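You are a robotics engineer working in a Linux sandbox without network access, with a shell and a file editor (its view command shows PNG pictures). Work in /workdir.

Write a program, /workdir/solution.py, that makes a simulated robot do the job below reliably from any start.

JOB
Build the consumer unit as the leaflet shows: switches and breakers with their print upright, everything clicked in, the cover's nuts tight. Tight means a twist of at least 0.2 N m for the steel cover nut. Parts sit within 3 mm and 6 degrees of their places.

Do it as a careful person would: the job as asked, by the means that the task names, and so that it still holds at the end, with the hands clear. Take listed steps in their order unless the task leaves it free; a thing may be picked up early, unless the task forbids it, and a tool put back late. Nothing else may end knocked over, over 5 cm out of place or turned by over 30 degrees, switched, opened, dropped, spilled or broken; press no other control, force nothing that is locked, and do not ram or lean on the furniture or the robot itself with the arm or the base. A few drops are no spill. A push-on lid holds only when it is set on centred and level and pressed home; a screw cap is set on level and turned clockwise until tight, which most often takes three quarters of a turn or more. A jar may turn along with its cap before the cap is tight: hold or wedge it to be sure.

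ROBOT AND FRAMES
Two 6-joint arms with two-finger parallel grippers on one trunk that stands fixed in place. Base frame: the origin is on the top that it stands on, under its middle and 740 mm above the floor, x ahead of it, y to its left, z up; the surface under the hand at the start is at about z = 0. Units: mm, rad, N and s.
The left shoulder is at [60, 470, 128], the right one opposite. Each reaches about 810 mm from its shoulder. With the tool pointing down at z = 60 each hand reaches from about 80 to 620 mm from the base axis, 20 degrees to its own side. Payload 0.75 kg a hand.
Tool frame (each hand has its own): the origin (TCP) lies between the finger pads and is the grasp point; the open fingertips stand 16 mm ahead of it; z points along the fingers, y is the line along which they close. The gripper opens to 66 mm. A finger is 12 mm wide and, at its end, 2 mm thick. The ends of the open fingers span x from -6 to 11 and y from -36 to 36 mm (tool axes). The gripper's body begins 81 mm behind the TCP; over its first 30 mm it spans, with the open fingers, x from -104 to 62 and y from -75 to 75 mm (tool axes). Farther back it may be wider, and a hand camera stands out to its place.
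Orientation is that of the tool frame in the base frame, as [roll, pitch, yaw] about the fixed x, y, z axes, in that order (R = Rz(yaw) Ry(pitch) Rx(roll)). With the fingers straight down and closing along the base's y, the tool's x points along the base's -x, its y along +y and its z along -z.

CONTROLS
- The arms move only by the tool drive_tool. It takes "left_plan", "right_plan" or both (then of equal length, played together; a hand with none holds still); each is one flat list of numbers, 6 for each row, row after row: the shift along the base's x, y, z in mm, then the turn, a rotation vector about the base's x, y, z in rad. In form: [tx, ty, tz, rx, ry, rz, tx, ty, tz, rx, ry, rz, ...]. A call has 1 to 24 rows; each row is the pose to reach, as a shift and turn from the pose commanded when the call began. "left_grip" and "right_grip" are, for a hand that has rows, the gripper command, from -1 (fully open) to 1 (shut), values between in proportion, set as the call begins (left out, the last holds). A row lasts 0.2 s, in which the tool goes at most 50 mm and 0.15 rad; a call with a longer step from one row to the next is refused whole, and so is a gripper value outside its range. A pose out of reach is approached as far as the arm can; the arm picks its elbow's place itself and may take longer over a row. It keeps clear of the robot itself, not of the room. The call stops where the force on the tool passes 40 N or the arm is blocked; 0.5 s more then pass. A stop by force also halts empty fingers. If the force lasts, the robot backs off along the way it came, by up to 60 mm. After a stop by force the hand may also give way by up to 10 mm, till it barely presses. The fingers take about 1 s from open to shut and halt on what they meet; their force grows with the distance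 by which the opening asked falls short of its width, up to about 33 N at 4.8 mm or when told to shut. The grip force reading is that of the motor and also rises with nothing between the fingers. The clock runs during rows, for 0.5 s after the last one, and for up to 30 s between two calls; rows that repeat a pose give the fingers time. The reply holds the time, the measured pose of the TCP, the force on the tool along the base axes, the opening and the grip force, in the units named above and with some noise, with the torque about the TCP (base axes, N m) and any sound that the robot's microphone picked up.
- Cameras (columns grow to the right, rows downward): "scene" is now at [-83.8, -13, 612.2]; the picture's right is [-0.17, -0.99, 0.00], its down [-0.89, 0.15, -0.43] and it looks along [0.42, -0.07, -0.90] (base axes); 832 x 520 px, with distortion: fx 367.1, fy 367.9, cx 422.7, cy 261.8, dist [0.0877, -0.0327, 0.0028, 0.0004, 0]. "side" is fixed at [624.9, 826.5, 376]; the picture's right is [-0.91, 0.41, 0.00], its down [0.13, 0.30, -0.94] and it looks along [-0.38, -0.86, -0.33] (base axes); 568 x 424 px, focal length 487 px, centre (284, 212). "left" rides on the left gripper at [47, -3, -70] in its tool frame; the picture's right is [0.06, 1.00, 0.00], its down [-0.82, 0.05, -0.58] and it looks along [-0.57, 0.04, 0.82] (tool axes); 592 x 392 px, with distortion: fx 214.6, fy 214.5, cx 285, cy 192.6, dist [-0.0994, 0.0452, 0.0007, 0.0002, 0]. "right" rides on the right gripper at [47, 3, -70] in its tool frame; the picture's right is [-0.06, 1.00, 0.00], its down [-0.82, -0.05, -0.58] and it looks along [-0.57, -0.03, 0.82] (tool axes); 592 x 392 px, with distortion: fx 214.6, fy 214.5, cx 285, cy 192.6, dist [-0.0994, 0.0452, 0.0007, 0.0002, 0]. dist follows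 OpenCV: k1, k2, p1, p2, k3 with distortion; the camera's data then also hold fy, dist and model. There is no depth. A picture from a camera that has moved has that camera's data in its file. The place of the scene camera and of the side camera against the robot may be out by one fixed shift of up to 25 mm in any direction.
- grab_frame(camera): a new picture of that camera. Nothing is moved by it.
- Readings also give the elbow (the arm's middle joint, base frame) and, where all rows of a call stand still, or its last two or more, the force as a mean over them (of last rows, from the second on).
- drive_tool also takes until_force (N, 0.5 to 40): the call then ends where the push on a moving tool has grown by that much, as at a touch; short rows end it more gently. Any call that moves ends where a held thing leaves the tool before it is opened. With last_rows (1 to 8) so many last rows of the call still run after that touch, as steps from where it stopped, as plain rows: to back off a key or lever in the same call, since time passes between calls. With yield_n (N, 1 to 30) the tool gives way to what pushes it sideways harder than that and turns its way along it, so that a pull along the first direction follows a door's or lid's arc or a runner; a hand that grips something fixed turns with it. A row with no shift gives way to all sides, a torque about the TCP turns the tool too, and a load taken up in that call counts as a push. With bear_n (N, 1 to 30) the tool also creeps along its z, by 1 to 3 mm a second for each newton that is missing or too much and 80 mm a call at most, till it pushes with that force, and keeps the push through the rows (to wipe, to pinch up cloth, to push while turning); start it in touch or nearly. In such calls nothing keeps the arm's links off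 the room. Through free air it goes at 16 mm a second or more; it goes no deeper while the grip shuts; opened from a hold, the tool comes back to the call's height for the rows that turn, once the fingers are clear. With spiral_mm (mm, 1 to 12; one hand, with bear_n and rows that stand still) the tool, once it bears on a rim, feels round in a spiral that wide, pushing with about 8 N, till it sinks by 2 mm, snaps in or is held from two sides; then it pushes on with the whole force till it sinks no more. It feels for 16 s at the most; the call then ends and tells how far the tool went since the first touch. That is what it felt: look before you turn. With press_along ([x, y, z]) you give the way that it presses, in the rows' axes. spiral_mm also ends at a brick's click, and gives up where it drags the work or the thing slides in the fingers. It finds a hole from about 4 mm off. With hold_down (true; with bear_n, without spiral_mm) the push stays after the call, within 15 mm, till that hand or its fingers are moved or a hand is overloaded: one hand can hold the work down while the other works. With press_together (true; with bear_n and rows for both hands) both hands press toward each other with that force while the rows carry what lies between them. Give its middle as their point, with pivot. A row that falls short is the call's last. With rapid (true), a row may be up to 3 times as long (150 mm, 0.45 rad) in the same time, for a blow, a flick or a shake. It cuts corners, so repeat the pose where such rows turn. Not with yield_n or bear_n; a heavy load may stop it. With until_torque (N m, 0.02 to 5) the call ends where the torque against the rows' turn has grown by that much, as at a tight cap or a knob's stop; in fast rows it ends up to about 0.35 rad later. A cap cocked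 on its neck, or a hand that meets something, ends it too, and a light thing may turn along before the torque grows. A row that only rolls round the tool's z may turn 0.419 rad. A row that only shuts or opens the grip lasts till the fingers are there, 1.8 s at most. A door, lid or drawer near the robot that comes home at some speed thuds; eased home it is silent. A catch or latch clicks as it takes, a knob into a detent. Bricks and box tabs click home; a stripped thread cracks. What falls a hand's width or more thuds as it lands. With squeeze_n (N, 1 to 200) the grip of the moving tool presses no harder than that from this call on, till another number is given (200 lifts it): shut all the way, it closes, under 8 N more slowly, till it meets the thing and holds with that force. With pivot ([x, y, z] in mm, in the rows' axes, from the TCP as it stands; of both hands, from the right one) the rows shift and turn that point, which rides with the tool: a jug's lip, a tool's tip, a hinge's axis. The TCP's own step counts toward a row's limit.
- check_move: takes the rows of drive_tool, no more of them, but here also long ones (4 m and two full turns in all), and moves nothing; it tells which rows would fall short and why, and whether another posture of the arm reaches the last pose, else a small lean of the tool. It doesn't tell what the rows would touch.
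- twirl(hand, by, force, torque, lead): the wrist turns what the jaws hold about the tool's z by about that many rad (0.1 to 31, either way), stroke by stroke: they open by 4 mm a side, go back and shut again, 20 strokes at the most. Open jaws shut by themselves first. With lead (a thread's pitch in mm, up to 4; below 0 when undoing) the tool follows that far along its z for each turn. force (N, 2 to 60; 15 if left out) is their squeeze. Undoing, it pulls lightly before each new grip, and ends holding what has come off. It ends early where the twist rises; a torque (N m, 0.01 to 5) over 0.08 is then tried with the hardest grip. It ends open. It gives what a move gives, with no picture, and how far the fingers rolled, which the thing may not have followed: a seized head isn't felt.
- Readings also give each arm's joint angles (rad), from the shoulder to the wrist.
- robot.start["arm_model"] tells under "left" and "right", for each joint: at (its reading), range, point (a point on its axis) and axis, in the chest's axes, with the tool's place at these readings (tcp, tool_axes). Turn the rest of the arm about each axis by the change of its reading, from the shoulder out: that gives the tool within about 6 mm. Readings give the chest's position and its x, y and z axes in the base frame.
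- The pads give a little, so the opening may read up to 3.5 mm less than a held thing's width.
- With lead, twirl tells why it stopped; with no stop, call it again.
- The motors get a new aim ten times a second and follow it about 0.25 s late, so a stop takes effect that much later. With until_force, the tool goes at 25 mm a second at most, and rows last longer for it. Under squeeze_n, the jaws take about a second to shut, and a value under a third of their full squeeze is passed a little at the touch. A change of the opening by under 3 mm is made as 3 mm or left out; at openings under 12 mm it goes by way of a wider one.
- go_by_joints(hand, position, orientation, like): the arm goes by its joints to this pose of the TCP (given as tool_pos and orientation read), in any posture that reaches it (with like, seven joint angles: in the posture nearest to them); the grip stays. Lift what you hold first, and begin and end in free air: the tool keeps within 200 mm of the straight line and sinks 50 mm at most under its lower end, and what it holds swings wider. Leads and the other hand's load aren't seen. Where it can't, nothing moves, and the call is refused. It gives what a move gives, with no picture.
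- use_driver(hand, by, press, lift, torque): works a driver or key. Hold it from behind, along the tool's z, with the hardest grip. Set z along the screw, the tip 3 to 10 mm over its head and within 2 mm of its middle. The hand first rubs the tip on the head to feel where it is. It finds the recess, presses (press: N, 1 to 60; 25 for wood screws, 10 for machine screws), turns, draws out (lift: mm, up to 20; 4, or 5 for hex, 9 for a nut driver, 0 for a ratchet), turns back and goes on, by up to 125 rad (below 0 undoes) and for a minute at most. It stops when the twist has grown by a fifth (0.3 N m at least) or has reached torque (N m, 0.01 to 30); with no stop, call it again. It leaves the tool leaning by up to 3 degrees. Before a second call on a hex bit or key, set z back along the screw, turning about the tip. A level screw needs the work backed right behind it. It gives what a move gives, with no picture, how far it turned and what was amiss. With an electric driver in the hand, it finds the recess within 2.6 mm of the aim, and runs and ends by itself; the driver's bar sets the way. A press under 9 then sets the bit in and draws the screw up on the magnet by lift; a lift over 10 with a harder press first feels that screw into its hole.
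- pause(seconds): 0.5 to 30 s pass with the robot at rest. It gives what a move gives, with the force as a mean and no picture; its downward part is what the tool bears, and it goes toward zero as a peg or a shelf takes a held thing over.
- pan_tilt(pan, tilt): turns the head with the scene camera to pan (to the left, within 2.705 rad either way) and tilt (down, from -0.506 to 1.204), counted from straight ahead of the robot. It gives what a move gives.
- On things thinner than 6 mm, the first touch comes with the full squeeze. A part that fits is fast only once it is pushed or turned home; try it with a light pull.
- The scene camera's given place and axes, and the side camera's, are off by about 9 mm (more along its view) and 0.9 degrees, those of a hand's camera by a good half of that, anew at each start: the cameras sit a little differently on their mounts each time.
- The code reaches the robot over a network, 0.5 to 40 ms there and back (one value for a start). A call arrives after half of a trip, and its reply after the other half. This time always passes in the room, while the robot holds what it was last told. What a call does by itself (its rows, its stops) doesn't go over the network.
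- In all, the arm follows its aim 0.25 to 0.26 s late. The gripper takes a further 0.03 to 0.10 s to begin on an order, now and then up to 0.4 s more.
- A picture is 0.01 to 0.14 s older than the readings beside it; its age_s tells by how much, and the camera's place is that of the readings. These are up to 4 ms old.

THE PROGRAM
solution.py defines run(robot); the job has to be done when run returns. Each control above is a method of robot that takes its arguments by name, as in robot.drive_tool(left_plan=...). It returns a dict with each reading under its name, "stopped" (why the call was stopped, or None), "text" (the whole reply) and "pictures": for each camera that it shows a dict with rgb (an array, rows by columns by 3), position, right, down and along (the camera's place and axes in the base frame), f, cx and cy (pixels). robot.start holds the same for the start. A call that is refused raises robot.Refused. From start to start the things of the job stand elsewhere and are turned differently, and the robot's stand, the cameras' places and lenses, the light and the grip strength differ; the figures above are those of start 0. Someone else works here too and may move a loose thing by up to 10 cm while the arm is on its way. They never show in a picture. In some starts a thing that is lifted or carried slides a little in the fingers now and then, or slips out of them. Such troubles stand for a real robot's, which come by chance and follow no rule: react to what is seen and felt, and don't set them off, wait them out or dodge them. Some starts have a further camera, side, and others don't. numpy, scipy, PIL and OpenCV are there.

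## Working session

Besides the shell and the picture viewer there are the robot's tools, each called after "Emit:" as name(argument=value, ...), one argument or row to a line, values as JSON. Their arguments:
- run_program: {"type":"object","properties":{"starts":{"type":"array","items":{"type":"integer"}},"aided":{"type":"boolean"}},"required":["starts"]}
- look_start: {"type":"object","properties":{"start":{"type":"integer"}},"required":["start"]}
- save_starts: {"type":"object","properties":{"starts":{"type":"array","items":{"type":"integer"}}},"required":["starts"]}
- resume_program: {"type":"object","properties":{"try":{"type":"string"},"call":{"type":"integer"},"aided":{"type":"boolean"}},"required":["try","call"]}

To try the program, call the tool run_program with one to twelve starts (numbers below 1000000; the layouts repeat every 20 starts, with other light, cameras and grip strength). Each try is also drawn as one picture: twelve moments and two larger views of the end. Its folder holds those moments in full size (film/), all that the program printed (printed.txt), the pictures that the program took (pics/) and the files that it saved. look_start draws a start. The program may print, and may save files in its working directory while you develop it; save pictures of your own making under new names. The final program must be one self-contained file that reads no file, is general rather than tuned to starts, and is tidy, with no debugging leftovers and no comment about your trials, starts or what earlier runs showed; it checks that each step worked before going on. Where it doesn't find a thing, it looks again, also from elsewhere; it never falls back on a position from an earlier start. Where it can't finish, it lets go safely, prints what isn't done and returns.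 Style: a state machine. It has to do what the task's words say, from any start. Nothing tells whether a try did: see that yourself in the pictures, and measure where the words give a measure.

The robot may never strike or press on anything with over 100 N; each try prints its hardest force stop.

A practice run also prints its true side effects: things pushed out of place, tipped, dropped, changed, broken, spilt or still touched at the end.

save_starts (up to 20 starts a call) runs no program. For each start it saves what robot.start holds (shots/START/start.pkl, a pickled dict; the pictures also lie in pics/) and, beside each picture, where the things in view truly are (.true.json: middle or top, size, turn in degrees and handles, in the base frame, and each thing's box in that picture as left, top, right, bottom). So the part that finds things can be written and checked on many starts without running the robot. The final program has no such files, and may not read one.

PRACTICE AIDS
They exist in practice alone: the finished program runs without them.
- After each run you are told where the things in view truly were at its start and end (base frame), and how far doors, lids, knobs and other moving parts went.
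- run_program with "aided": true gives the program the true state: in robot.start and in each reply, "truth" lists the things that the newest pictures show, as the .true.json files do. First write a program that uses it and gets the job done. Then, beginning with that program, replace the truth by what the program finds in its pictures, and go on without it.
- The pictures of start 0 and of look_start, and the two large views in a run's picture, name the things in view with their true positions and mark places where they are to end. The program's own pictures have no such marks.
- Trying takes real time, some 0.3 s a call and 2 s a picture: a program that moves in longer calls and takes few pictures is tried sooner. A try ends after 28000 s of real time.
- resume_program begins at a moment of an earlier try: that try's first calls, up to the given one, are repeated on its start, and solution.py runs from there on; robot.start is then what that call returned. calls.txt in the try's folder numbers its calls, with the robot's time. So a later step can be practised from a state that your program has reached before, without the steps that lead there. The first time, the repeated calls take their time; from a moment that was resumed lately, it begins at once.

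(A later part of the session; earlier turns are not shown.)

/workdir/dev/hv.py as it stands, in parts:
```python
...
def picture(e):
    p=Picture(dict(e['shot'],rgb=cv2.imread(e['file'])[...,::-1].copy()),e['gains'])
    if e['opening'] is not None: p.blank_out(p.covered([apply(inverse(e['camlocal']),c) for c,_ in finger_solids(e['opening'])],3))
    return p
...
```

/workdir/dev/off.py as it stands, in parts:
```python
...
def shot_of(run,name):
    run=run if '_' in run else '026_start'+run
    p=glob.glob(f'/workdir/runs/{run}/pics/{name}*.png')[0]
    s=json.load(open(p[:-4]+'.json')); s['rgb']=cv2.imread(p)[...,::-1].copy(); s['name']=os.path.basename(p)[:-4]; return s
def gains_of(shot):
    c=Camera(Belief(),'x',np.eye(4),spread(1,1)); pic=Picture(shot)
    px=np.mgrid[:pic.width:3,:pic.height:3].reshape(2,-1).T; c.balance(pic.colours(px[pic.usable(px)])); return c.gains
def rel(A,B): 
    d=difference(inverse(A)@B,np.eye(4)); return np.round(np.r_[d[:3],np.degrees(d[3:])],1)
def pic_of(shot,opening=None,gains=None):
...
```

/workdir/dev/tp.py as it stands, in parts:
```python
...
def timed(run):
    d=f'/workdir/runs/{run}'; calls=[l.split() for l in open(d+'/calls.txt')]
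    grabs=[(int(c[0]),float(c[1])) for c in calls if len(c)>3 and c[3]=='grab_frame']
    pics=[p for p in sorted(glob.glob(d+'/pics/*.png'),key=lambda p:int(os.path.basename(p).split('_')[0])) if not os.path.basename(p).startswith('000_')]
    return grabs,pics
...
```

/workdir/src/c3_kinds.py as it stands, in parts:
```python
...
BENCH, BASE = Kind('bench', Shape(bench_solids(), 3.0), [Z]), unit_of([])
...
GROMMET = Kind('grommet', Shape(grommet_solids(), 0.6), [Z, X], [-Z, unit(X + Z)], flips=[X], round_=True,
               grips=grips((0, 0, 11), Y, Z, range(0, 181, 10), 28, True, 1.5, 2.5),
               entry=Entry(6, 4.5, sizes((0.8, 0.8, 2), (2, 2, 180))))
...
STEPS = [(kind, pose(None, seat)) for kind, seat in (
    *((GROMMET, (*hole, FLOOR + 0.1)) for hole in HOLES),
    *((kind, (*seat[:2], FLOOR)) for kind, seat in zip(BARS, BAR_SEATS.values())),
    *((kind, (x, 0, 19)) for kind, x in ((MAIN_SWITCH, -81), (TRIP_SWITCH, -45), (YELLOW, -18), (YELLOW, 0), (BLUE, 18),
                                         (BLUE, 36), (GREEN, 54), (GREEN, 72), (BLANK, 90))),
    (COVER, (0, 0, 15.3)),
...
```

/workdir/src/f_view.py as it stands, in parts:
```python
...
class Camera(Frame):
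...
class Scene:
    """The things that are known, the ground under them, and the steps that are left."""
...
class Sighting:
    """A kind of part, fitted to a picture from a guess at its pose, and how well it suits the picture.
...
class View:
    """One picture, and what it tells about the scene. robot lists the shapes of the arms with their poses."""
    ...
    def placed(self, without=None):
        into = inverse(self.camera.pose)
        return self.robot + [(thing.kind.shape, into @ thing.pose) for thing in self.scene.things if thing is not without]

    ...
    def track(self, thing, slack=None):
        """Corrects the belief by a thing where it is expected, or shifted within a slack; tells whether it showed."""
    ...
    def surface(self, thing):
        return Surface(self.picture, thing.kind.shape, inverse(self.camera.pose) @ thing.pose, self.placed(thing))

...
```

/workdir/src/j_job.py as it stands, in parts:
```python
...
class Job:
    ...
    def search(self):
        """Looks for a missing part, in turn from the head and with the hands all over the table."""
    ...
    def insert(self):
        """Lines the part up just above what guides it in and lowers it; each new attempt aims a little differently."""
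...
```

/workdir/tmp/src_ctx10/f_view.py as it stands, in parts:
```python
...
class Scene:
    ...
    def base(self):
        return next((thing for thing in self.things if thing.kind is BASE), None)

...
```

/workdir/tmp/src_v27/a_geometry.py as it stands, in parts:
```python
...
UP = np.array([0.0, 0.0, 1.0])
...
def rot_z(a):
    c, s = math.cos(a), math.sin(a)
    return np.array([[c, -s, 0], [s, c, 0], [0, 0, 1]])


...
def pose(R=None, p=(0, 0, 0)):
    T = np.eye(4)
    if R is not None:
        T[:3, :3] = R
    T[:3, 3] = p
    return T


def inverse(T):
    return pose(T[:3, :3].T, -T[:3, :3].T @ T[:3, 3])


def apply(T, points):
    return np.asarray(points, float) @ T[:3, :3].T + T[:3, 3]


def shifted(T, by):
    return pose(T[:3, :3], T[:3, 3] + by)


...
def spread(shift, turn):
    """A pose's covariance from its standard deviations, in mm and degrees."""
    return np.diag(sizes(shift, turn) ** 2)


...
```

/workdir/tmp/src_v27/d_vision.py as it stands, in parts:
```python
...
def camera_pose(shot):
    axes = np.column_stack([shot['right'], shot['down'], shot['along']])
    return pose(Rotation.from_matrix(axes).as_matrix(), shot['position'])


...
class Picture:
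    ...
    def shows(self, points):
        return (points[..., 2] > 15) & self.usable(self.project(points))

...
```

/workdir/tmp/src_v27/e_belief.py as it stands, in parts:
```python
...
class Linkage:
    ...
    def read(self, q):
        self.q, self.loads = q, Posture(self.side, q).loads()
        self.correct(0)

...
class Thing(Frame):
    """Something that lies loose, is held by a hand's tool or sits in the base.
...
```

```bash
cd /workdir; export OMP_NUM_THREADS=1 OPENBLAS_NUM_THREADS=1; cat > tmp/hs4.py <<'EOF'
"""seat test offline on hand pictures that show a hole: hs4.py RUN t0 t1"""
__name__='x'; exec(open('/workdir/tmp/hs.py').read())
import re as _re
TR=open('/workdir/tmp/truth.txt').read().split('--- start ')
def truth(run,what):
    n=int(run.split('start')[1])%20; blk=next(b for b in TR[1:] if int(b.split()[0])==n)
    return np.array([[float(x) for x in _re.findall(r'-?\d+\.?\d*',l)][:7] for l in blk.splitlines() if what in l])
def hand_view(run,name,opening=66):
    shot=shot_of(run,name); v=truth(run,'unit base')[0]
    sc=Scene(); sc.base=Thing(sc.belief,BASE,pose(rot_z(radians(v[6])),(v[0],v[1],9)),spread(1,.3))
    sc.bench=Thing(sc.belief,BENCH,pose(None,(5000,0,9)),spread(1,1))
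    cam=Camera(sc.belief,'x',camera_pose(shot),spread(8,3)); cam.gains=gains_of(shot)
    view=View(sc,cam,shot,[]); view.picture=pic_of(shot,opening)[0]
    return sc,view
if len(sys.argv)>1 and sys.argv[1]!='-':
  for a in sys.argv[1:]:
    run,t0,t1=a.split(':'); g,p=tp.timed(run)
    for (n,t),q in zip(g,p):
        name=os.path.basename(q)[:-4]
        if not float(t0)<=t<=float(t1) or 'scene' in name: continue
        sc,view=hand_view(run,name)
        seats=[sc.base.pose@s for k,s in STEPS[:2]]
        ok=[view.picture.shows(apply(inverse(view.camera.pose),s[:3,3])[None])[0] and norm(s[:3,3]-view.camera.pose[:3,3])<260 for s in seats]
        if not any(ok) or not (view.track(sc.base,spread(10,4)) and view.track(sc.base)): continue
        for i in np.flatnonzero(ok):
            seat=sc.base.pose@STEPS[i][1]
            s=Sighting(view,GROMMET,shifted(seat,3*UP),spread(5,10),view.placed(),tries=3)
            print(run[-3:],'%.0f'%t,name,'hole',i,'d%.0f'%norm(seat[:3,3]-view.camera.pose[:3,3]),'G' if s.good else '-','m%.2f c%.2f n%.0f'%(s.fit.match,s.surface.match,s.fit.support),rel(seat,s.pose)[:5],flush=True)
EOF
(python3 tmp/hs4.py 028_start224:10:600 > tmp/hs_a.txt 2>&1 &); python3 tmp/hs4.py 028_start217:10:25 028_start217:108:390 > tmp/hs_b.txt 2>&1; sleep 20; cat tmp/hs_a.txt tmp/hs_b.txt
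```

```text
224 27 015_left hole 0 d255 - m0.76 c0.26 n4 [ -2.8  -3.9  -2.   14.1 -11.4]
224 29 017_left hole 0 d249 - m0.60 c0.74 n25 [  4.    1.1 -16.   -3.8 -17.2]
224 60 046_left hole 0 d181 G m0.95 c0.97 n84 [ 0.2  0.8 -1.3  0.4  0.1]
224 94 062_left hole 0 d177 G m0.94 c0.99 n97 [-0.  -2.9  2.  -0.5  1.2]
224 96 064_left hole 0 d177 G m0.94 c0.98 n99 [-0.  -3.6  2.4 -1.3  1.2]
224 106 070_right hole 1 d226 - m0.49 c0.65 n22 [ -0.5   4.3 -15.4   9.5  -5.6]
224 117 078_right hole 1 d215 - m0.46 c0.43 n34 [ 4.8  2.1 -7.9 -7.5 -0.5]
224 147 096_left hole 1 d238 - m0.71 c0.36 n13 [ -7.8  -6.7 -10.3  -1.2  24.4]
224 161 105_right hole 1 d201 - m0.51 c0.48 n33 [ 18.  -12.4  15.5   6.4 -21.4]
224 204 123_left hole 0 d173 G m0.94 c0.98 n99 [ 0.1 -2.6  1.8 -0.5  0.4]
224 207 126_left hole 0 d218 G m0.96 c0.95 n41 [ 0.  -2.4  1.7  0.6 -1. ]
224 217 131_right hole 1 d199 - m0.43 c0.25 n37 [ 2.8 -5.  -2.1 -8.1 -4.7]
224 220 134_right hole 1 d212 - m0.53 c0.42 n12 [  0.8 -10.5   2.2  -3.8 -11.8]
224 222 136_right hole 1 d158 - m0.40 c0.38 n22 [-11.2  -9.5   1.8  11.3  32.8]
224 232 139_right hole 1 d173 - m0.43 c0.34 n5 [ 0.9 -8.1 -0.5  7.1  0.6]
224 236 141_right hole 1 d165 - m0.66 c0.30 n1 [ 4.7 -4.6 -4.9 12.7 -0.2]
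224 239 143_right hole 1 d165 - m0.75 c0.27 n4 [-0.9 -6.3 -9.9 -0.4 11.2]
224 243 145_right hole 1 d166 - m0.83 c0.40 n19 [ -7.9 -12.8  -6.6 -14.7  12.2]
224 252 149_left hole 1 d175 - m0.81 c0.41 n3 [ -9.9  -3.5 -13.8 -15.8  17.5]
224 256 151_left hole 1 d169 - m0.60 c0.40 n2 [-6.2 -7.3 -4.3 -0.   0.4]
224 270 156_left hole 1 d170 - m0.71 c0.33 n6 [-5.2 -1.7 -4.4 -1.1 -1.5]
224 288 159_left hole 1 d155 - m0.37 c0.52 n26 [  0.2 -11.   -5.5  -8.7  14.8]
224 296 162_right hole 1 d218 G m0.80 c0.65 n16 [  5.3  -3.4 -15.6 -10.7 -17.6]
224 300 165_right hole 1 d179 - m0.52 c0.46 n20 [  6.6  -1.5 -11.   -2.4 -13.3]
224 310 174_right hole 1 d260 - m0.78 c0.33 n17 [  8.4  -7.9 -10.8  -5.4 -11.2]
224 325 184_right hole 1 d156 - m0.68 c0.46 n24 [ 2.   0.9 -8.1 -2.2 -3.7]
224 348 188_left hole 1 d193 G m0.80 c0.91 n17 [ -2.1  -5.1 -16.5  -9.6  16.7]
224 370 193_right hole 1 d162 - m0.34 c0.24 n24 [-1.3  5.  -1.4  4.4 -5.2]
224 374 195_right hole 1 d158 - m0.37 c0.37 n25 [-7.5 -9.8 -3.1  4.5 12.1]
224 392 199_left hole 1 d185 - m0.64 c0.55 n15 [  2.5  -2.1 -12.8   4.  -14. ]
224 396 202_left hole 1 d117 - m0.90 c0.48 n13 [-5.4 -6.2 -8.8  3.1  5.4]
224 398 204_left hole 1 d107 - m0.60 c0.85 n22 [  3.   -1.1 -14.    1.9  -9.2]
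224 410 218_left hole 1 d105 - m0.55 c0.58 n2 [ -5.1  -5.5 -10.1  10.6  13.1]
224 414 221_left hole 1 d178 - m0.58 c0.56 n20 [ -2.7  -8.9 -11.1 -21.5   5.2]
224 427 225_right hole 1 d168 - m0.54 c0.36 n21 [  8.1   1.1 -10.3  -8.4  -9.9]
224 438 229_left hole 1 d171 - m0.71 c0.36 n3 [ -8.1   0.4  -4.4 -17.6  11.4]
224 447 233_left hole 0 d175 G m0.95 c0.98 n100 [ 0.2 -2.4  1.6 -0.9  0.3]
224 479 245_left hole 0 d176 G m0.94 c0.98 n96 [ 0.2 -2.6  1.7 -1.   0.7]
224 481 247_left hole 0 d176 G m0.96 c0.99 n99 [ 0.2 -2.7  1.7 -0.8  0.2]
224 495 255_right hole 1 d214 - m0.62 c0.27 n8 [ 11.4  -4.7  -2.1 -15.4  -3.1]
224 504 260_left hole 0 d249 G m0.96 c0.94 n59 [ 0.2  0.1 -1.1 -1.  -0. ]
217 111 091_left hole 0 d161 G m0.91 c0.99 n93 [ 3.1  1.8 20.7 -1.7 -0.3]
217 125 099_left hole 0 d215 - m0.00 c0.44 n0 [ 0. -0.  3. -0. -0.]
217 127 101_left hole 0 d221 - m0.91 c0.70 n7 [ -4.5  -0.4  -1.3 -13.4   1.7]
217 137 106_right hole 1 d211 - m0.90 c0.43 n9 [ 5.3 -0.9  2.3  2.9 -0.8]
217 156 121_left hole 0 d184 G m0.91 c1.00 n112 [ 3.5  2.4 20.4 -1.1  0.2]
217 204 151_left hole 0 d178 G m0.85 c0.99 n116 [ 3.6  1.4 22.1 -0.5  0.6]
217 204 151_left hole 1 d232 - m0.75 c0.51 n13 [ -6.3  -7.   -8.6 -26.5  28.7]
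217 207 153_left hole 0 d276 G m0.92 c0.96 n27 [-4.3 -3.3  6.   6.5  2.1]
217 216 158_right hole 0 d256 G m0.84 c0.97 n32 [ -0.3  -0.5  -1.9  -7.8 -11.8]
217 216 158_right hole 1 d177 - m0.62 c0.53 n3 [ 0.9 -6.  -4.9  3.  -9.3]
217 221 162_right hole 1 d211 - m0.80 c0.41 n8 [ 1.7 -3.4  0.4  0.  -1.9]
217 239 177_left hole 0 d187 G m0.93 c0.99 n108 [ 3.4  2.2 20.5 -0.8  0.5]
217 305 214_right hole 1 d210 - m0.60 c0.73 n35 [  1.    4.1 -14.   16.5   9. ]
217 325 228_left hole 0 d189 G m0.91 c0.99 n104 [ 3.4  2.2 20.5 -1.2  0.5]
217 382 258_right hole 0 d283 G m0.93 c0.88 n29 [ 8.6 -2.8  4.1  0.4 -0.6]
```

```bash
cd /workdir; cat > tmp/dr.py <<'EOF'
import sys,glob,re,os,cv2,numpy as np; sys.path.insert(0,'/workdir/dev'); import tp
tiles=[]
for d in sorted(sum((glob.glob(f'/workdir/runs/{r}_start*') for r in sys.argv[1:]),[])):
    run=os.path.basename(d)
    if not os.path.exists(d+'/printed.txt'): continue
    g,p=tp.timed(run)
    for l in open(d+'/printed.txt'):
        if 'left the' not in l: continue
        t=float(re.search(r'at (\d+) s',l).group(1))
        q=next((q for (n,tt),q in zip(g,p) if tt>=t and 'scene' in q),None)
        if not q: continue
        im=cv2.resize(cv2.imread(q)[130:330,260:620],(396,220),interpolation=cv2.INTER_CUBIC)
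        lab=f'{run[-3:]} {t:.0f}s'; cv2.putText(im,lab,(4,212),0,.5,(0,0,0),3); cv2.putText(im,lab,(4,212),0,.5,(0,255,255),1); tiles.append(im)
print(len(tiles)); tiles+=[np.zeros_like(tiles[0])]*(-len(tiles)%4)
cv2.imwrite('/workdir/tmp/v.png',np.vstack([np.hstack(tiles[i:i+4]) for i in range(0,len(tiles),4)]))
EOF
python3 tmp/dr.py 026 028
```

```text
20
```

View /workdir/tmp/v.png

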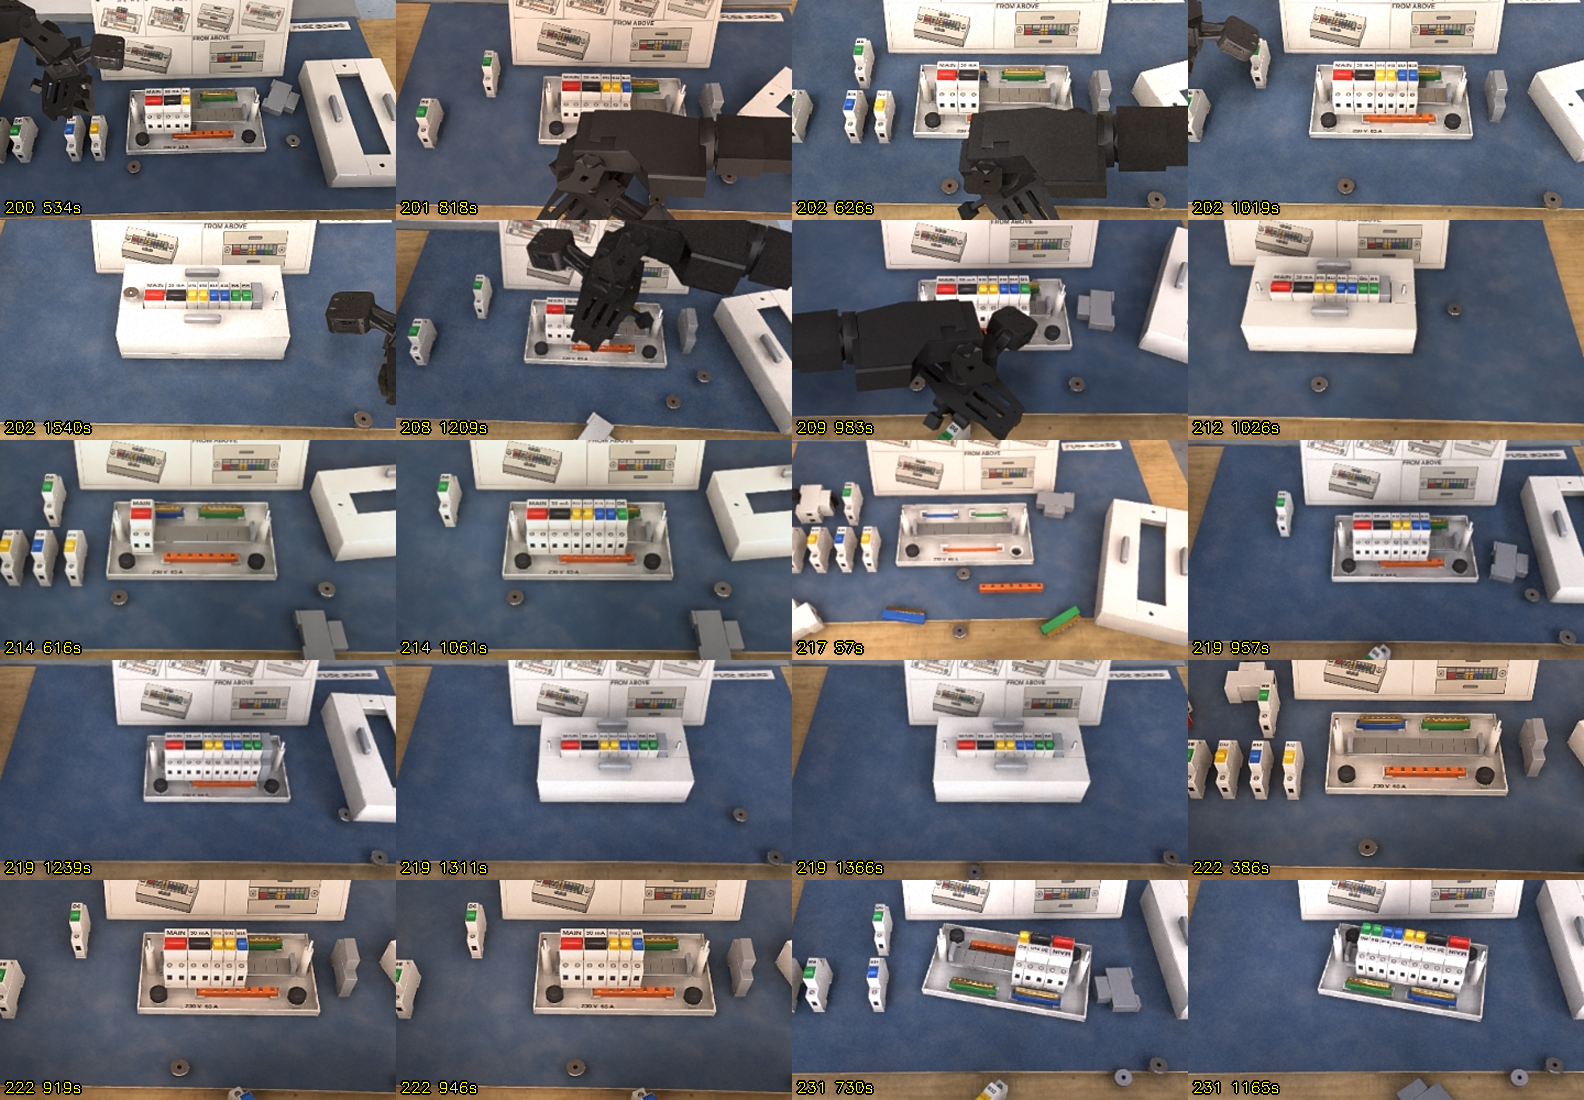

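```bash
cd /workdir; wc -l src/*; cat src/j_job.py
```

```text
   128 src/a_geometry.py
   159 src/b_solids.py
    73 src/c0_arm.py
    69 src/c1_gripper.py
    90 src/c2_parts.py
   142 src/c3_kinds.py
   393 src/d_vision.py
   109 src/e_belief.py
   387 src/f_view.py
   143 src/g_room.py
   186 src/h_plan.py
   345 src/i_arm.py
   552 src/j_job.py
  2776 total


# ---------------------------------------------------------------- the job

HEAD_AIMS = ((0.0, 1.0), (0.3, 0.95), (-0.3, 0.95))
SWEEP = np.array([(x, y, 0) for y in (0, 230, -230, 420, -420) for x in (380, 200, 550)])
PRESSES = (20, 28, 35, 46)
WRIST_ANGLES = np.linspace(-2.78, 2.78, 33)
NUT_OPENING, NUT_PITCH, TIGHT = 32.5, 1.0, 0.42
PATIENCE = 130


class Job:
    """The state machine: each state is a method that does one thing and returns the next state.

    spent counts the states that the step at hand has gone through, and reopened the times that a
    built-in part has been pressed again. reviewed holds the parts inspected since the last search.
    """

    def __init__(self, robot):
        self.scene = Scene()
        self.rig = Rig(robot, self.scene)
        self.part = self.in_the_way = self.move = self.stroke = None
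        self.seating = self.tight = False
        self.last_seen = TABLE.mean(0)
        self.spent, self.reopened, self.reviewed = collections.Counter(), collections.Counter(), set()

    def run(self):
        state = self.prepare
        while state:
            self.spent[state.__name__] += 1
            if self.spent.total() > PATIENCE or self.spent['prepare'] > 6 or self.spent['search'] > 6:
                state = self.give_up
            try:
                state = state()
            except (Setback, np.linalg.LinAlgError) as setback:
                print(f'Setback at {self.rig.time:.0f} s: {setback}')
                state = self.recover

    @property
    def wanted(self):
        return self.scene.steps[0][0]

    @property
    def holder(self):
        return next((arm for arm in self.rig.arms if arm.held), None)

    @property
    def clicked(self):
        """Whether the part is at its seat and was heard to click in."""
        return self.seating and self.part.kind.entry.clicks and self.rig.heard_click

    @property
    def on_stud(self):
        """Whether the part is a nut that no hand carries and that may have caught the thread."""
        return self.part.kind is NUT and not self.holder and self.is_in(self.part)

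    @property
    def stays(self):
        """Whether the part must not be lifted."""
        return self.on_stud or self.part in self.reopened

    # Finding things

    def prepare(self):
        """Clears the head's view, and finds the mat, the base and the parts in it."""
        scene = self.scene
        for arm in self.rig.arms:
            arm.jump(arm.home)
        view = self.rig.overview(HEAD_AIMS[(self.spent['prepare'] - 1) % len(HEAD_AIMS)])
        if not scene.bench and (sighting := view.find_bench()):
            scene.bench = view.adopt(sighting)
        if not scene.bench or not (sighting := next(view.find([BASE], TABLE.mean(0), 620), None)):
            return self.prepare
        scene.base = view.adopt(sighting)
        view.take_stock(TABLE.mean(0), 620, False)
        return self.choose

    def calibrate(self):
        """Lets a hand find its fingers and the base, which ties its camera and its arm to the rest."""
        arm, base = next(arm for arm in self.rig.arms if not arm.calibrated), self.scene.base
        for distance in (190, 150, 220):
            self.rig.aim_at(base.middle - 30 * UP, distance, [arm])
            if self.rig.look(arm).track(base):
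                arm.calibrated = True
                return self.choose
        raise Setback(f'the {arm.side} hand does not see the base')

    def survey(self):
        """Looks from the head for what has been moved, or is still missing."""
        scene = self.scene
        if not self.holder and any(scene.missing(kind) > 0 for kind, _ in scene.steps) or self.spent['recover'] > 1:
            self.rig.park()
        view = self.rig.overview()
        for thing in scene.things:
            if not thing.parent and (view.surface(thing).match < 0.7 or thing is scene.base and self.spent['recover']):
                view.follow_up(thing)
        view.take_stock(TABLE.mean(0), 620, True)
        return self.plan if self.holder else self.choose

    def choose(self):
        """Takes a part for the next step, leaving its like to the last seat of that kind; else one that may be it."""
        scene = self.scene
        if not all(arm.calibrated for arm in self.rig.arms):
            return self.calibrate
        self.in_the_way = None
        parts = [part for part in scene.parts if part.kind is self.wanted] or [
            part for part in scene.parts if part.kind in FAMILY[self.wanted] and part not in self.reviewed
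            and (scene.missing(part.kind) < 0 or self.spent['search'] > 1)]
        if all(part.misses > 1 + self.spent['search'] for part in parts):
            return self.search
        seats = [scene.base.pose @ seat for kind, seat in scene.steps if kind is self.wanted]
        self.part = min(parts, key=lambda part: (not self.is_in(part), part.misses // 2,
                                                 part.middle @ (seats[-1] - seats[0])[:3, 3]))
        return self.plan if self.part.parent else self.inspect

    def search(self):
        """Looks for a missing part, in turn from the head and with the hands all over the table."""
        kind, scene, rig = self.wanted, self.scene, self.rig
        self.reviewed.clear()
        if self.spent['search'] % 2:
            rig.park()
            rig.overview().take_stock(TABLE.mean(0), 620, True)
            return self.choose
        seat, missing = scene.base.pose @ scene.steps[0][1], scene.missing(kind)
        view = rig.look(rig.aim_at(seat[:3, 3], 130, rig.arms))
        view.follow_up(scene.base)
        sighting = Sighting(view, kind, shifted(seat, 3 * UP), spread(5, 10), view.placed(), tries=3)
        if sighting.good and sighting.fit.match > 0.8:
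            scene.parts.append(view.adopt(sighting))
        for spot in [np.append(self.last_seen[:2], 0), *sorted(SWEEP, key=lambda spot: norm(spot[:2] - self.last_seen[:2]))]:
            if scene.missing(kind) < missing:
                break
            rig.look(rig.aim_at(spot, 160, rig.arms)).take_stock(spot, 170, True)
        return self.choose

    def inspect(self):
        """Has a close look at the part and at what stands round it, and more looks if that leaves doubt."""
        part, scene = self.part, self.scene
        arm = self.rig.aim_at(part.middle, 65 + 0.7 * part.kind.shape.radius, self.rig.arms,
                              functools.partial(scene.blindness, part))
        view, eye = self.rig.look(arm), arm.camera.pose[:3, 3]
        part.vantages.append(eye)
        self.reviewed.add(part)
        if not view.find_again(part, 20) and not view.find_again(part, 130):
            if len(part.vantages) % 2:
                return self.inspect
            self.lose(part)
            return self.choose
        for other in scene.things:
            if other is not part and norm(other.middle - part.middle) < 70 + other.kind.shape.radius:
                view.follow_up(other)
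        if part.untold(eye) > 0.12 and len(part.vantages) % 3:
            return self.inspect
        return self.plan

    def lose(self, part):
        self.last_seen = part.middle
        self.scene.parts.remove(part)

    # Moving a part

    def next_move(self, seat):
        setbacks = self.spent['recover'] + self.part.misses // 2 + self.spent['set_down'] // 4
        for least in (1.0, -1.5):
            if move := Planner(self.scene, self.rig.arms, self.part, seat, least, setbacks, self.stays).next_move():
                return move
        return None

    def plan(self):
        """Finds the next move toward the seat; for a wrong part in the hand, or one in the way, toward a free spot."""
        part = self.part
        if part.kind is not self.wanted and not self.holder and part is not self.in_the_way:
            return self.choose
        self.move = self.next_move(self.scene.steps[0][1] if part.kind is self.wanted else None)
        if self.move:
            return getattr(self, self.move.action)
        if self.holder or self.stays or part is self.in_the_way:
            raise Setback(f'no way was found to move the {part.kind.name}')
        return self.make_room

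    def make_room(self):
        """For a part that can't be gripped, in turn: has another look, moves a neighbour, and pushes the part clear."""
        beads = apply(self.part.pose, self.part.kind.beads)
        gaps = {other: other.kind.shape.distance(apply(inverse(other.pose), beads)).min()
                for other in self.scene.parts if other is not self.part}
        near = sorted((other for other in gaps if gaps[other] < 50), key=gaps.get)
        rounds, turn = divmod(self.spent['make_room'], 3)
        if turn == 2 and near:
            self.part = self.in_the_way = near[rounds % len(near)]
            return self.inspect
        self.move = None if turn == 1 else shove_for(self.scene, self.rig.arms, self.part)
        if not self.move:
            raise Setback(f'no way was found to move the {self.part.kind.name}')
        return self.shove

    def shove(self):
        """Pushes the part a little way with the shut fingers."""
        (_, arm, grip, way_in, _), part = self.move, self.part
        self.rig.travel(arm, way_in.path[-1])
        arm.jaws(0)
        if self.spot(arm):
            tool = part.pose @ grip.tool
            push = SHOVE * unit(tool[:3, 1] * (1, 1, 0))
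            arm.glide([shifted(tool, 4 * UP)])
            arm.align(arm.tool, shifted(tool, 4 * UP), sizes((2, 2, 1), 3), 3)
            part.put(shifted(part.pose, 0.7 * push), spread((8, 8, 1), (1, 1, 10)))
            arm.glide([tool, shifted(tool, push)], 4, False)
            arm.glide([shifted(tool, push / 2 + 50 * UP)], 8, False)
        return self.inspect

    def pick(self):
        (_, arm, grip, station, _), part, rig = self.move, self.part, self.rig
        part.local = part.local @ inverse(part.pose) @ station.at
        rig.travel(arm, station.empty.path[-1])
        if self.on_stud:
            return self.regrip
        part.misses += 1
        if not self.spot(arm) and not self.stays:
            return self.inspect
        station = Station(rig.room(arm, part), arm.side, part.kind, part.pose, grip, station.least - 1, not self.stays)
        if np.isinf(station.cost) or self.on_stud:
            return self.plan
        self.grasp(arm, grip, station.opening)
        if self.stays or self.is_in(part) and np.isfinite(grip.seating):
            self.move, self.seating = self.move._replace(station=station), True
            return self.regrip if part.kind is NUT else self.press
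        arm.follow(np.vstack([arm.q, station.laden.path[1:]]), 12)
        self.watch(arm)
        return self.plan

    def spot(self, arm):
        """Measures the part from a hand, with the base if it is in there, and tells whether it showed."""
        view = self.rig.look(arm)
        if self.scene.over_base(self.part.kind, self.part.pose):
            self.scene.base.loosen(spread((1, 1, 0), (0, 0, 0.4)))
            view.track(self.scene.base, NUDGE)
        return view.track(self.part, spread(4, 8) if self.part.parent else NUDGE)

    def grasp(self, arm, grip, opening):
        """Brings the open fingers round the part, under the camera's eye, and shuts them."""
        part, tool = self.part, grip.tool
        before = shifted(tool, -(reach_in(part.kind, tool) + 4) * tool[:3, 2])
        arm.jaws(opening)
        arm.glide([part.pose @ before])
        if not self.rig.look(arm).track(part, NUDGE):
            raise Setback(f'the {part.kind.name} is not where it was')
        arm.align(arm.tool, part.pose @ before, sizes((2.5, 1.5, 4), 2.5), 3)
        arm.glide([part.pose @ shifted(tool, -3 * tool[:3, 2])])
        self.rig.look(arm).track(part, NUDGE)
        arm.align(arm.tool, part.pose @ tool, sizes((1.0, 1.2, 1.3), 1.5))
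        arm.jaws(0)
        if not -4.5 < arm.opening - grip.width < 3:
            raise Setback(f'the fingers shut to {arm.opening} mm on the {part.kind.name}')
        held = inverse(arm.tool.pose) @ part.pose
        held = pose(rot_between(held[:3, :3] @ tool[:3, 1], Y)) @ shifted(held, -Y * apply(held, tool[:3, 3])[1])
        self.rig.other(arm).held = None
        part.put(held, spread((1.5, 0.5, 1.5), (1.5, 4, 1.5)), arm.tool)
        arm.held, arm.grip, part.misses = part, grip, 0

    def watch(self, arm):
        """Checks that the part is still in the fingers, measures how it sits there, and returns the view."""
        part, view = arm.held, self.rig.look(arm)
        about_tips = lever(part.local[:3, 3] - TIP)
        part.loosen(about_tips @ spread((0.5, 0.1, 0.5), (0.3, 1.5, 0.3)) @ about_tips.T)
        if arm.emptied:
            raise Setback(f'the {part.kind.name} has left the fingers')
        seen = any(view.track(part, about_tips @ spread((5, 0.5, 5), (3, swing, 3)) @ about_tips.T) for swing in (10, 30))
        part.misses = 0 if seen else part.misses + 1
        return view

    def let_go(self, arm, opening):
        """Opens the fingers and draws them off the part."""
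        part = self.part
        arm.held = None
        arm.jaws(opening)
        way = Exit(self.rig.room(arm, part), arm.side, part.kind, part.pose, arm.tool.pose, arm.opening, False)
        if way.path is None:
            arm.glide([shifted(arm.tool.pose, -40 * arm.tool.pose[:3, 2])])
        else:
            arm.follow(way.path, 12)

    def set_down(self):
        (_, arm, _, station, _), part, at = self.move, self.part, self.move.station.at
        self.rig.travel(arm, station.laden.path[-1])
        self.watch(arm)
        if self.has_slid():
            return self.plan
        arm.glide([shifted(at, 6 * UP) @ inverse(part.local)])
        arm.align(part, shifted(at, 6 * UP), sizes((5, 5, 3), (1.5, 1.5, 180)), 3)
        if arm.lower(part, shifted(at, -2 * UP)) > 7:
            raise Setback(f'the {part.kind.name} does not come down')
        part.put(*self.scene.laid(part.kind, at[:3, :3], part.middle, 3, 4))
        self.in_the_way = None
        self.let_go(arm, station.opening)
        return self.plan if self.rig.look(arm).track(part, NUDGE) else self.inspect

    def has_slid(self):
        """Whether the part sits so differently in the fingers that the planned move no longer holds."""
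        return (np.abs(difference(inverse(self.part.local), self.move.grip.tool)) > sizes(4, 6)).any()

    def hand_over(self):
        giver, (_, taker, grip, _, _), part, rig = self.move.arm, self.move.taker, self.part, self.rig
        rig.travel(giver, joints_for(giver.side, self.move.station.tool))
        self.watch(giver)
        station = Station(rig.room(taker, part), taker.side, part.kind, part.pose, grip, 1.0, lifts=False)
        if np.isinf(station.cost):
            raise Setback(f'the {taker.side} hand has no room to take the {part.kind.name}')
        rig.travel(taker, station.empty.path[-1])
        if not rig.look(taker).track(part, spread(4, 8)):
            raise Setback(f'the {taker.side} hand does not see the {part.kind.name}')
        self.grasp(taker, grip, station.opening)
        self.let_go(giver, giver.grip.width + 12)
        self.watch(taker)
        return self.plan

    # Building it in

    def seat_of(self, part):
        """The pose in the base, among those that look the same, at which a part would be seated."""
        seats, local = self.scene.steps[0][1] @ part.kind.same, inverse(self.scene.base.pose) @ part.pose
        return seats[(seats[:, :3, :3] * local[:3, :3]).sum((1, 2)).argmax()]

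    def off_seat(self, part):
        """The step from its seat to where a part is, in the base's axes."""
        step = difference(inverse(self.scene.base.pose) @ part.pose, self.seat_of(part))
        return step * (1, 1, 1, 1, 1, not part.kind.round)

    def is_in(self, part):
        """Whether a part is inside what guides it to its seat."""
        step, limits = self.off_seat(part), sizes((4, 4, 99), 7) * (2 if part.kind.round else 1)
        return part.kind is self.wanted and step[2] < part.kind.entry.inside and (np.abs(step) < limits).all()

    def over_seat(self, offset):
        """The held part's pose at an offset from its seat."""
        return self.scene.base.pose @ shifted(self.seat_of(self.part), offset + X * self.part.kind.entry.aside)

    def find_seat(self, arm):
        """Measures the held part and the base in one picture, and returns the view."""
        base, view = self.scene.base, self.watch(arm)
        base.loosen(spread((0.3, 0.3, 0), (0, 0, 0.1)))
        if not view.track(base, NUDGE):
            raise Setback('the base is not where it was')
        if self.part.misses > 1:
            arm.grip = arm.grip._replace(seating=np.inf)
        if self.part.misses:
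            raise Setback(f'the {self.part.kind.name} is not made out in the fingers')
        return view

    def seat(self):
        """Brings the part over its seat, making sure once more that it is the right one and the right way round."""
        arm, part = self.move.arm, self.part
        self.rig.travel(arm, self.move.station.laden.path[-1])
        view = self.find_seat(arm)
        if part.kind.flips:
            known = view.sight(part)
            best = view.best_way_round(view.sight(part, in_doubt=True), part)
            if best.good and best.rank > known.rank + 0.15 * abs(known.rank):
                part.kind, part.local = best.kind, inverse(arm.tool.pose) @ best.pose
                arm.grip = arm.grip._replace(tool=inverse(part.local))
                return self.plan
        if self.has_slid():
            return self.plan
        aside, low = 6 * X * (part.kind in MODULES), part.kind.entry.meets + 6
        heights = (max(self.off_seat(part)[2] - 10, low + 5), low)
        arm.glide([self.over_seat(aside + height * UP) @ inverse(part.local) for height in heights])
        self.seating, self.rig.heard_click = True, False
        return self.insert

    def insert(self):
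        """Lines the part up just above what guides it in and lowers it; each new attempt aims a little differently."""
        arm, part, attempt = self.move.arm, self.part, self.spent['insert'] - 1
        entry, stray = part.kind.entry, rot_z(2.4 * attempt) @ Y * min(attempt, 1)
        for _ in range(3):
            self.find_seat(arm)
            before = arm.linkage.q
            arm.align(part, self.over_seat(stray + (entry.meets + 3) * UP), entry.tolerance)
            if norm(arm.linkage.q - before) < 0.02:
                break
        if entry.meets < 10 or arm.lower(part, self.over_seat(stray + (entry.meets - 6) * UP)) < 4:
            arm.lower(part, self.over_seat(stray - 2.5 * UP))
        if self.clicked:
            return self.press
        self.find_seat(arm)
        if not self.is_in(part) or part.kind in MODULES and self.off_seat(part)[2] > 1.8 + 0.5 * attempt:
            return self.lift
        return self.regrip if part.kind is NUT else self.press

    def lift(self):
        """Lifts a part that did not go in, to try again; every third time it is gripped anew."""
        arm, part = self.move.arm, self.part
        arm.glide([shifted(arm.tool.pose, (part.kind.entry.meets + 4 - min(self.off_seat(part)[2], 4)) * UP)], 5, False)
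        if self.spent['lift'] % 3 and np.isfinite(arm.actual_grip().seating):
            return self.insert
        arm.grip = arm.grip._replace(seating=np.inf)
        raise Setback(f'the {part.kind.name} does not go into its seat')

    def press(self):
        """Presses the part home, harder and harder till it clicks or gives way to the side.

        One that stays high is lifted out; one that only fails to click is in turn left to be gripped anew, and lifted out.
        """
        arm, part = self.move.arm, self.part
        start, force = self.off_seat(part), 0
        for wanted in PRESSES if part.kind.entry.clicks else PRESSES[:1]:
            force += np.clip(wanted - arm.force[2], 0, 16) if force else wanted
            if self.clicked or arm.bear(force) or norm((self.off_seat(part) - start)[:2]) > 3:
                break
        arm.bear(2)
        if self.clicked or self.stays:
            return self.release
        self.watch(arm).track(self.scene.base, NUDGE)
        stuck = self.off_seat(part)[2] > 3 or part.kind.entry.clicks and self.spent['press'] % 2 == 0
        return self.lift if stuck else self.release

    def regrip(self):
        """Leaves the nut on its stud, turns the wrist back above it, and takes it anew, square and well down."""
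        arm, part, base = self.move.arm, self.part, self.scene.base
        arm.bear(0)
        arm.held, arm.grip = None, NUT.grips[0]
        part.put(shifted(self.seat_of(part), max(self.off_seat(part)[2], 0) * UP), spread((0.4, 0.4, 1.2), 1), base)
        arm.jaws(NUT_OPENING)
        self.stroke = self.free_stroke(arm)
        arm.glide([self.round_nut(arm, 12)])
        arm.roll(self.stroke[0])
        if self.spot(arm) and not self.is_in(part):
            raise Setback('the nut is not on its stud')
        arm.align(arm.tool, self.round_nut(arm, 12), sizes((1.8, 1.8, 9), (3, 3, 180)), 2)
        arm.glide([self.round_nut(arm, 0)])
        arm.align(arm.tool, self.round_nut(arm, 0), sizes((1, 1, 1.1), (1.5, 1.5, 180)), 4)
        arm.jaws(0)
        if not arm.emptied:
            return self.tighten
        if self.off_seat(part)[2] > 1.5:
            part.local = self.seat_of(part)
        else:
            part.put(part.pose, spread(3, 3))
        raise Setback('the fingers have missed the nut')

    def round_nut(self, arm, above):
        """The tool's pose, turned as it is but square to the stud, with the fingers round the nut or that far above."""
        seat, tool = self.scene.base.pose @ self.seat_of(self.part), arm.tool.pose
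        height = self.off_seat(self.part)[2] + arm.grip.tool[2, 3] + above
        return pose(rot_between(tool[:3, 2], -seat[:3, 2]) @ tool[:3, :3], apply(seat, height * UP))

    def free_stroke(self, arm):
        """The wrist's first and last angle at which the fingers can open round the nut and keep off the switches."""
        path = np.tile(joints_for(arm.side, self.round_nut(arm, 0)), (len(WRIST_ANGLES), 1))
        path[:, 5] = WRIST_ANGLES
        gaps = self.rig.room(arm, self.part).clearance(*beads_at(arm.side, path, arm.beads()))
        return WRIST_ANGLES[gaps > min(3.5, np.median(gaps) - 0.1)][[0, -1]]

    def tighten(self):
        """Gives the nut a stroke, a slow one if it is nearly down; the wrist's torque tells when it is tight.

        A nut that goes round and round is taken to be upside down, and lifted off.
        """
        arm, part, down = self.move.arm, self.part, self.off_seat(self.part)[2] < 3
        arm.bear(3.5)
        for angle in (self.stroke.mean(), self.stroke[1]):
            if (arm.roll(angle, 0.12 if down else 0.4, until_torque=0.2) or arm.twist > 0.3) and arm.wring(TIGHT):
                self.tight = down
                return self.release
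            if arm.emptied:
                raise Setback('the fingers have slipped off the nut')
        part.local = shifted(part.local, -NUT_PITCH * np.ptp(self.stroke) / (2 * pi) * UP)
        if self.spent['tighten'] % 18:
            return self.regrip
        part.put(inverse(arm.tool.pose) @ part.pose @ NUT.flips[0], spread(1.5, 2), arm.tool)
        arm.held, arm.grip = part, Grip(inverse(part.local), arm.grip.width, np.inf)
        raise Setback('the nut does not catch the thread')

    def release(self):
        part, seat = self.part, self.seat_of(self.part)
        part.put(seat, spread(2, 3), self.scene.base)
        self.let_go(self.move.arm, NUT_OPENING - 2.5 if part.kind is NUT else self.move.station.opening)
        return self.check

    def check(self):
        """Makes sure that the part has clicked in or is screwed down or, unless it should click, is seen in its seat."""
        part = self.part
        seen = self.spot(self.move.arm) and (np.abs(self.off_seat(part)) < sizes((3, 3, 3.5), 6)).all()
        if not (self.clicked or self.tight or part in self.reopened or seen and not part.kind.entry.clicks):
            raise Setback(f'the {part.kind.name} is not home')
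        return self.tick_off

    def tick_off(self):
        """Ends a step. While a latch that has popped is still undone, the parts near where it was heard are pressed again."""
        scene, rig = self.scene, self.rig
        scene.build_in(self.part)
        self.spent.clear()
        self.reviewed.clear()
        self.part, self.seating, self.tight, rig.heard_click = None, False, False, False
        for part in scene.parts:
            part.vantages.clear()
        latched = [part for part in scene.built if part.kind.entry.clicks]
        if rig.latches < len(latched) and self.reopened.total() < 6:
            self.part = min(latched, key=lambda part: 25 * self.reopened[part]
                            + norm(rig.popped_at - part.middle[:2], axis=1).min())
            self.reopened[self.part] += 1
            scene.reopen(self.part)
            return self.plan
        return self.survey if scene.steps else self.finish

    # When things go wrong, and at the end

    def recover(self):
        """Gets the hands clear, so that the step can be taken up again from what is seen."""
        if not self.scene.base:
            return self.prepare
        done = self.clicked or self.tight or self.part in self.reopened
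        if done and self.holder:
            return self.release
        if self.part and self.part.parent is self.scene.base and not self.stays:
            self.part.put(self.part.pose, spread(3, 3))
        if arm := self.holder:
            arm.jaws(0)
            if arm.emptied:
                arm.held = None
                self.lose(self.part)
        for arm in sorted(self.rig.arms, key=lambda arm: bool(arm.held)):
            self.rig.withdraw(arm)
        self.seating = False
        return self.tick_off if done else self.survey

    def give_up(self):
        """Sets down what a hand holds, and tells what is not done."""
        for _ in range(3):
            with contextlib.suppress(Setback):
                if self.holder:
                    self.rig.withdraw(self.holder)
                    self.move = self.next_move(None)
                    if self.move:
                        getattr(self, self.move.action)()
        with contextlib.suppress(Setback):
            if arm := self.holder:
                arm.lower(arm.held, arm.held.kind.resting(arm.held.pose[:3, :3], arm.held.middle, 0))
                self.let_go(arm, OPEN)
        print('Not done:', ', '.join(kind.name for kind, _ in self.scene.steps))
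        return self.finish()

    def finish(self):
        if self.rig.latches < sum(part.kind.entry.clicks for part in self.scene.built):
            print('Not done: a part has come out of its latch')
        with contextlib.suppress(Setback):
            if self.scene.base:
                self.rig.park()
        return None


def run(robot):
    Job(robot).run()
```

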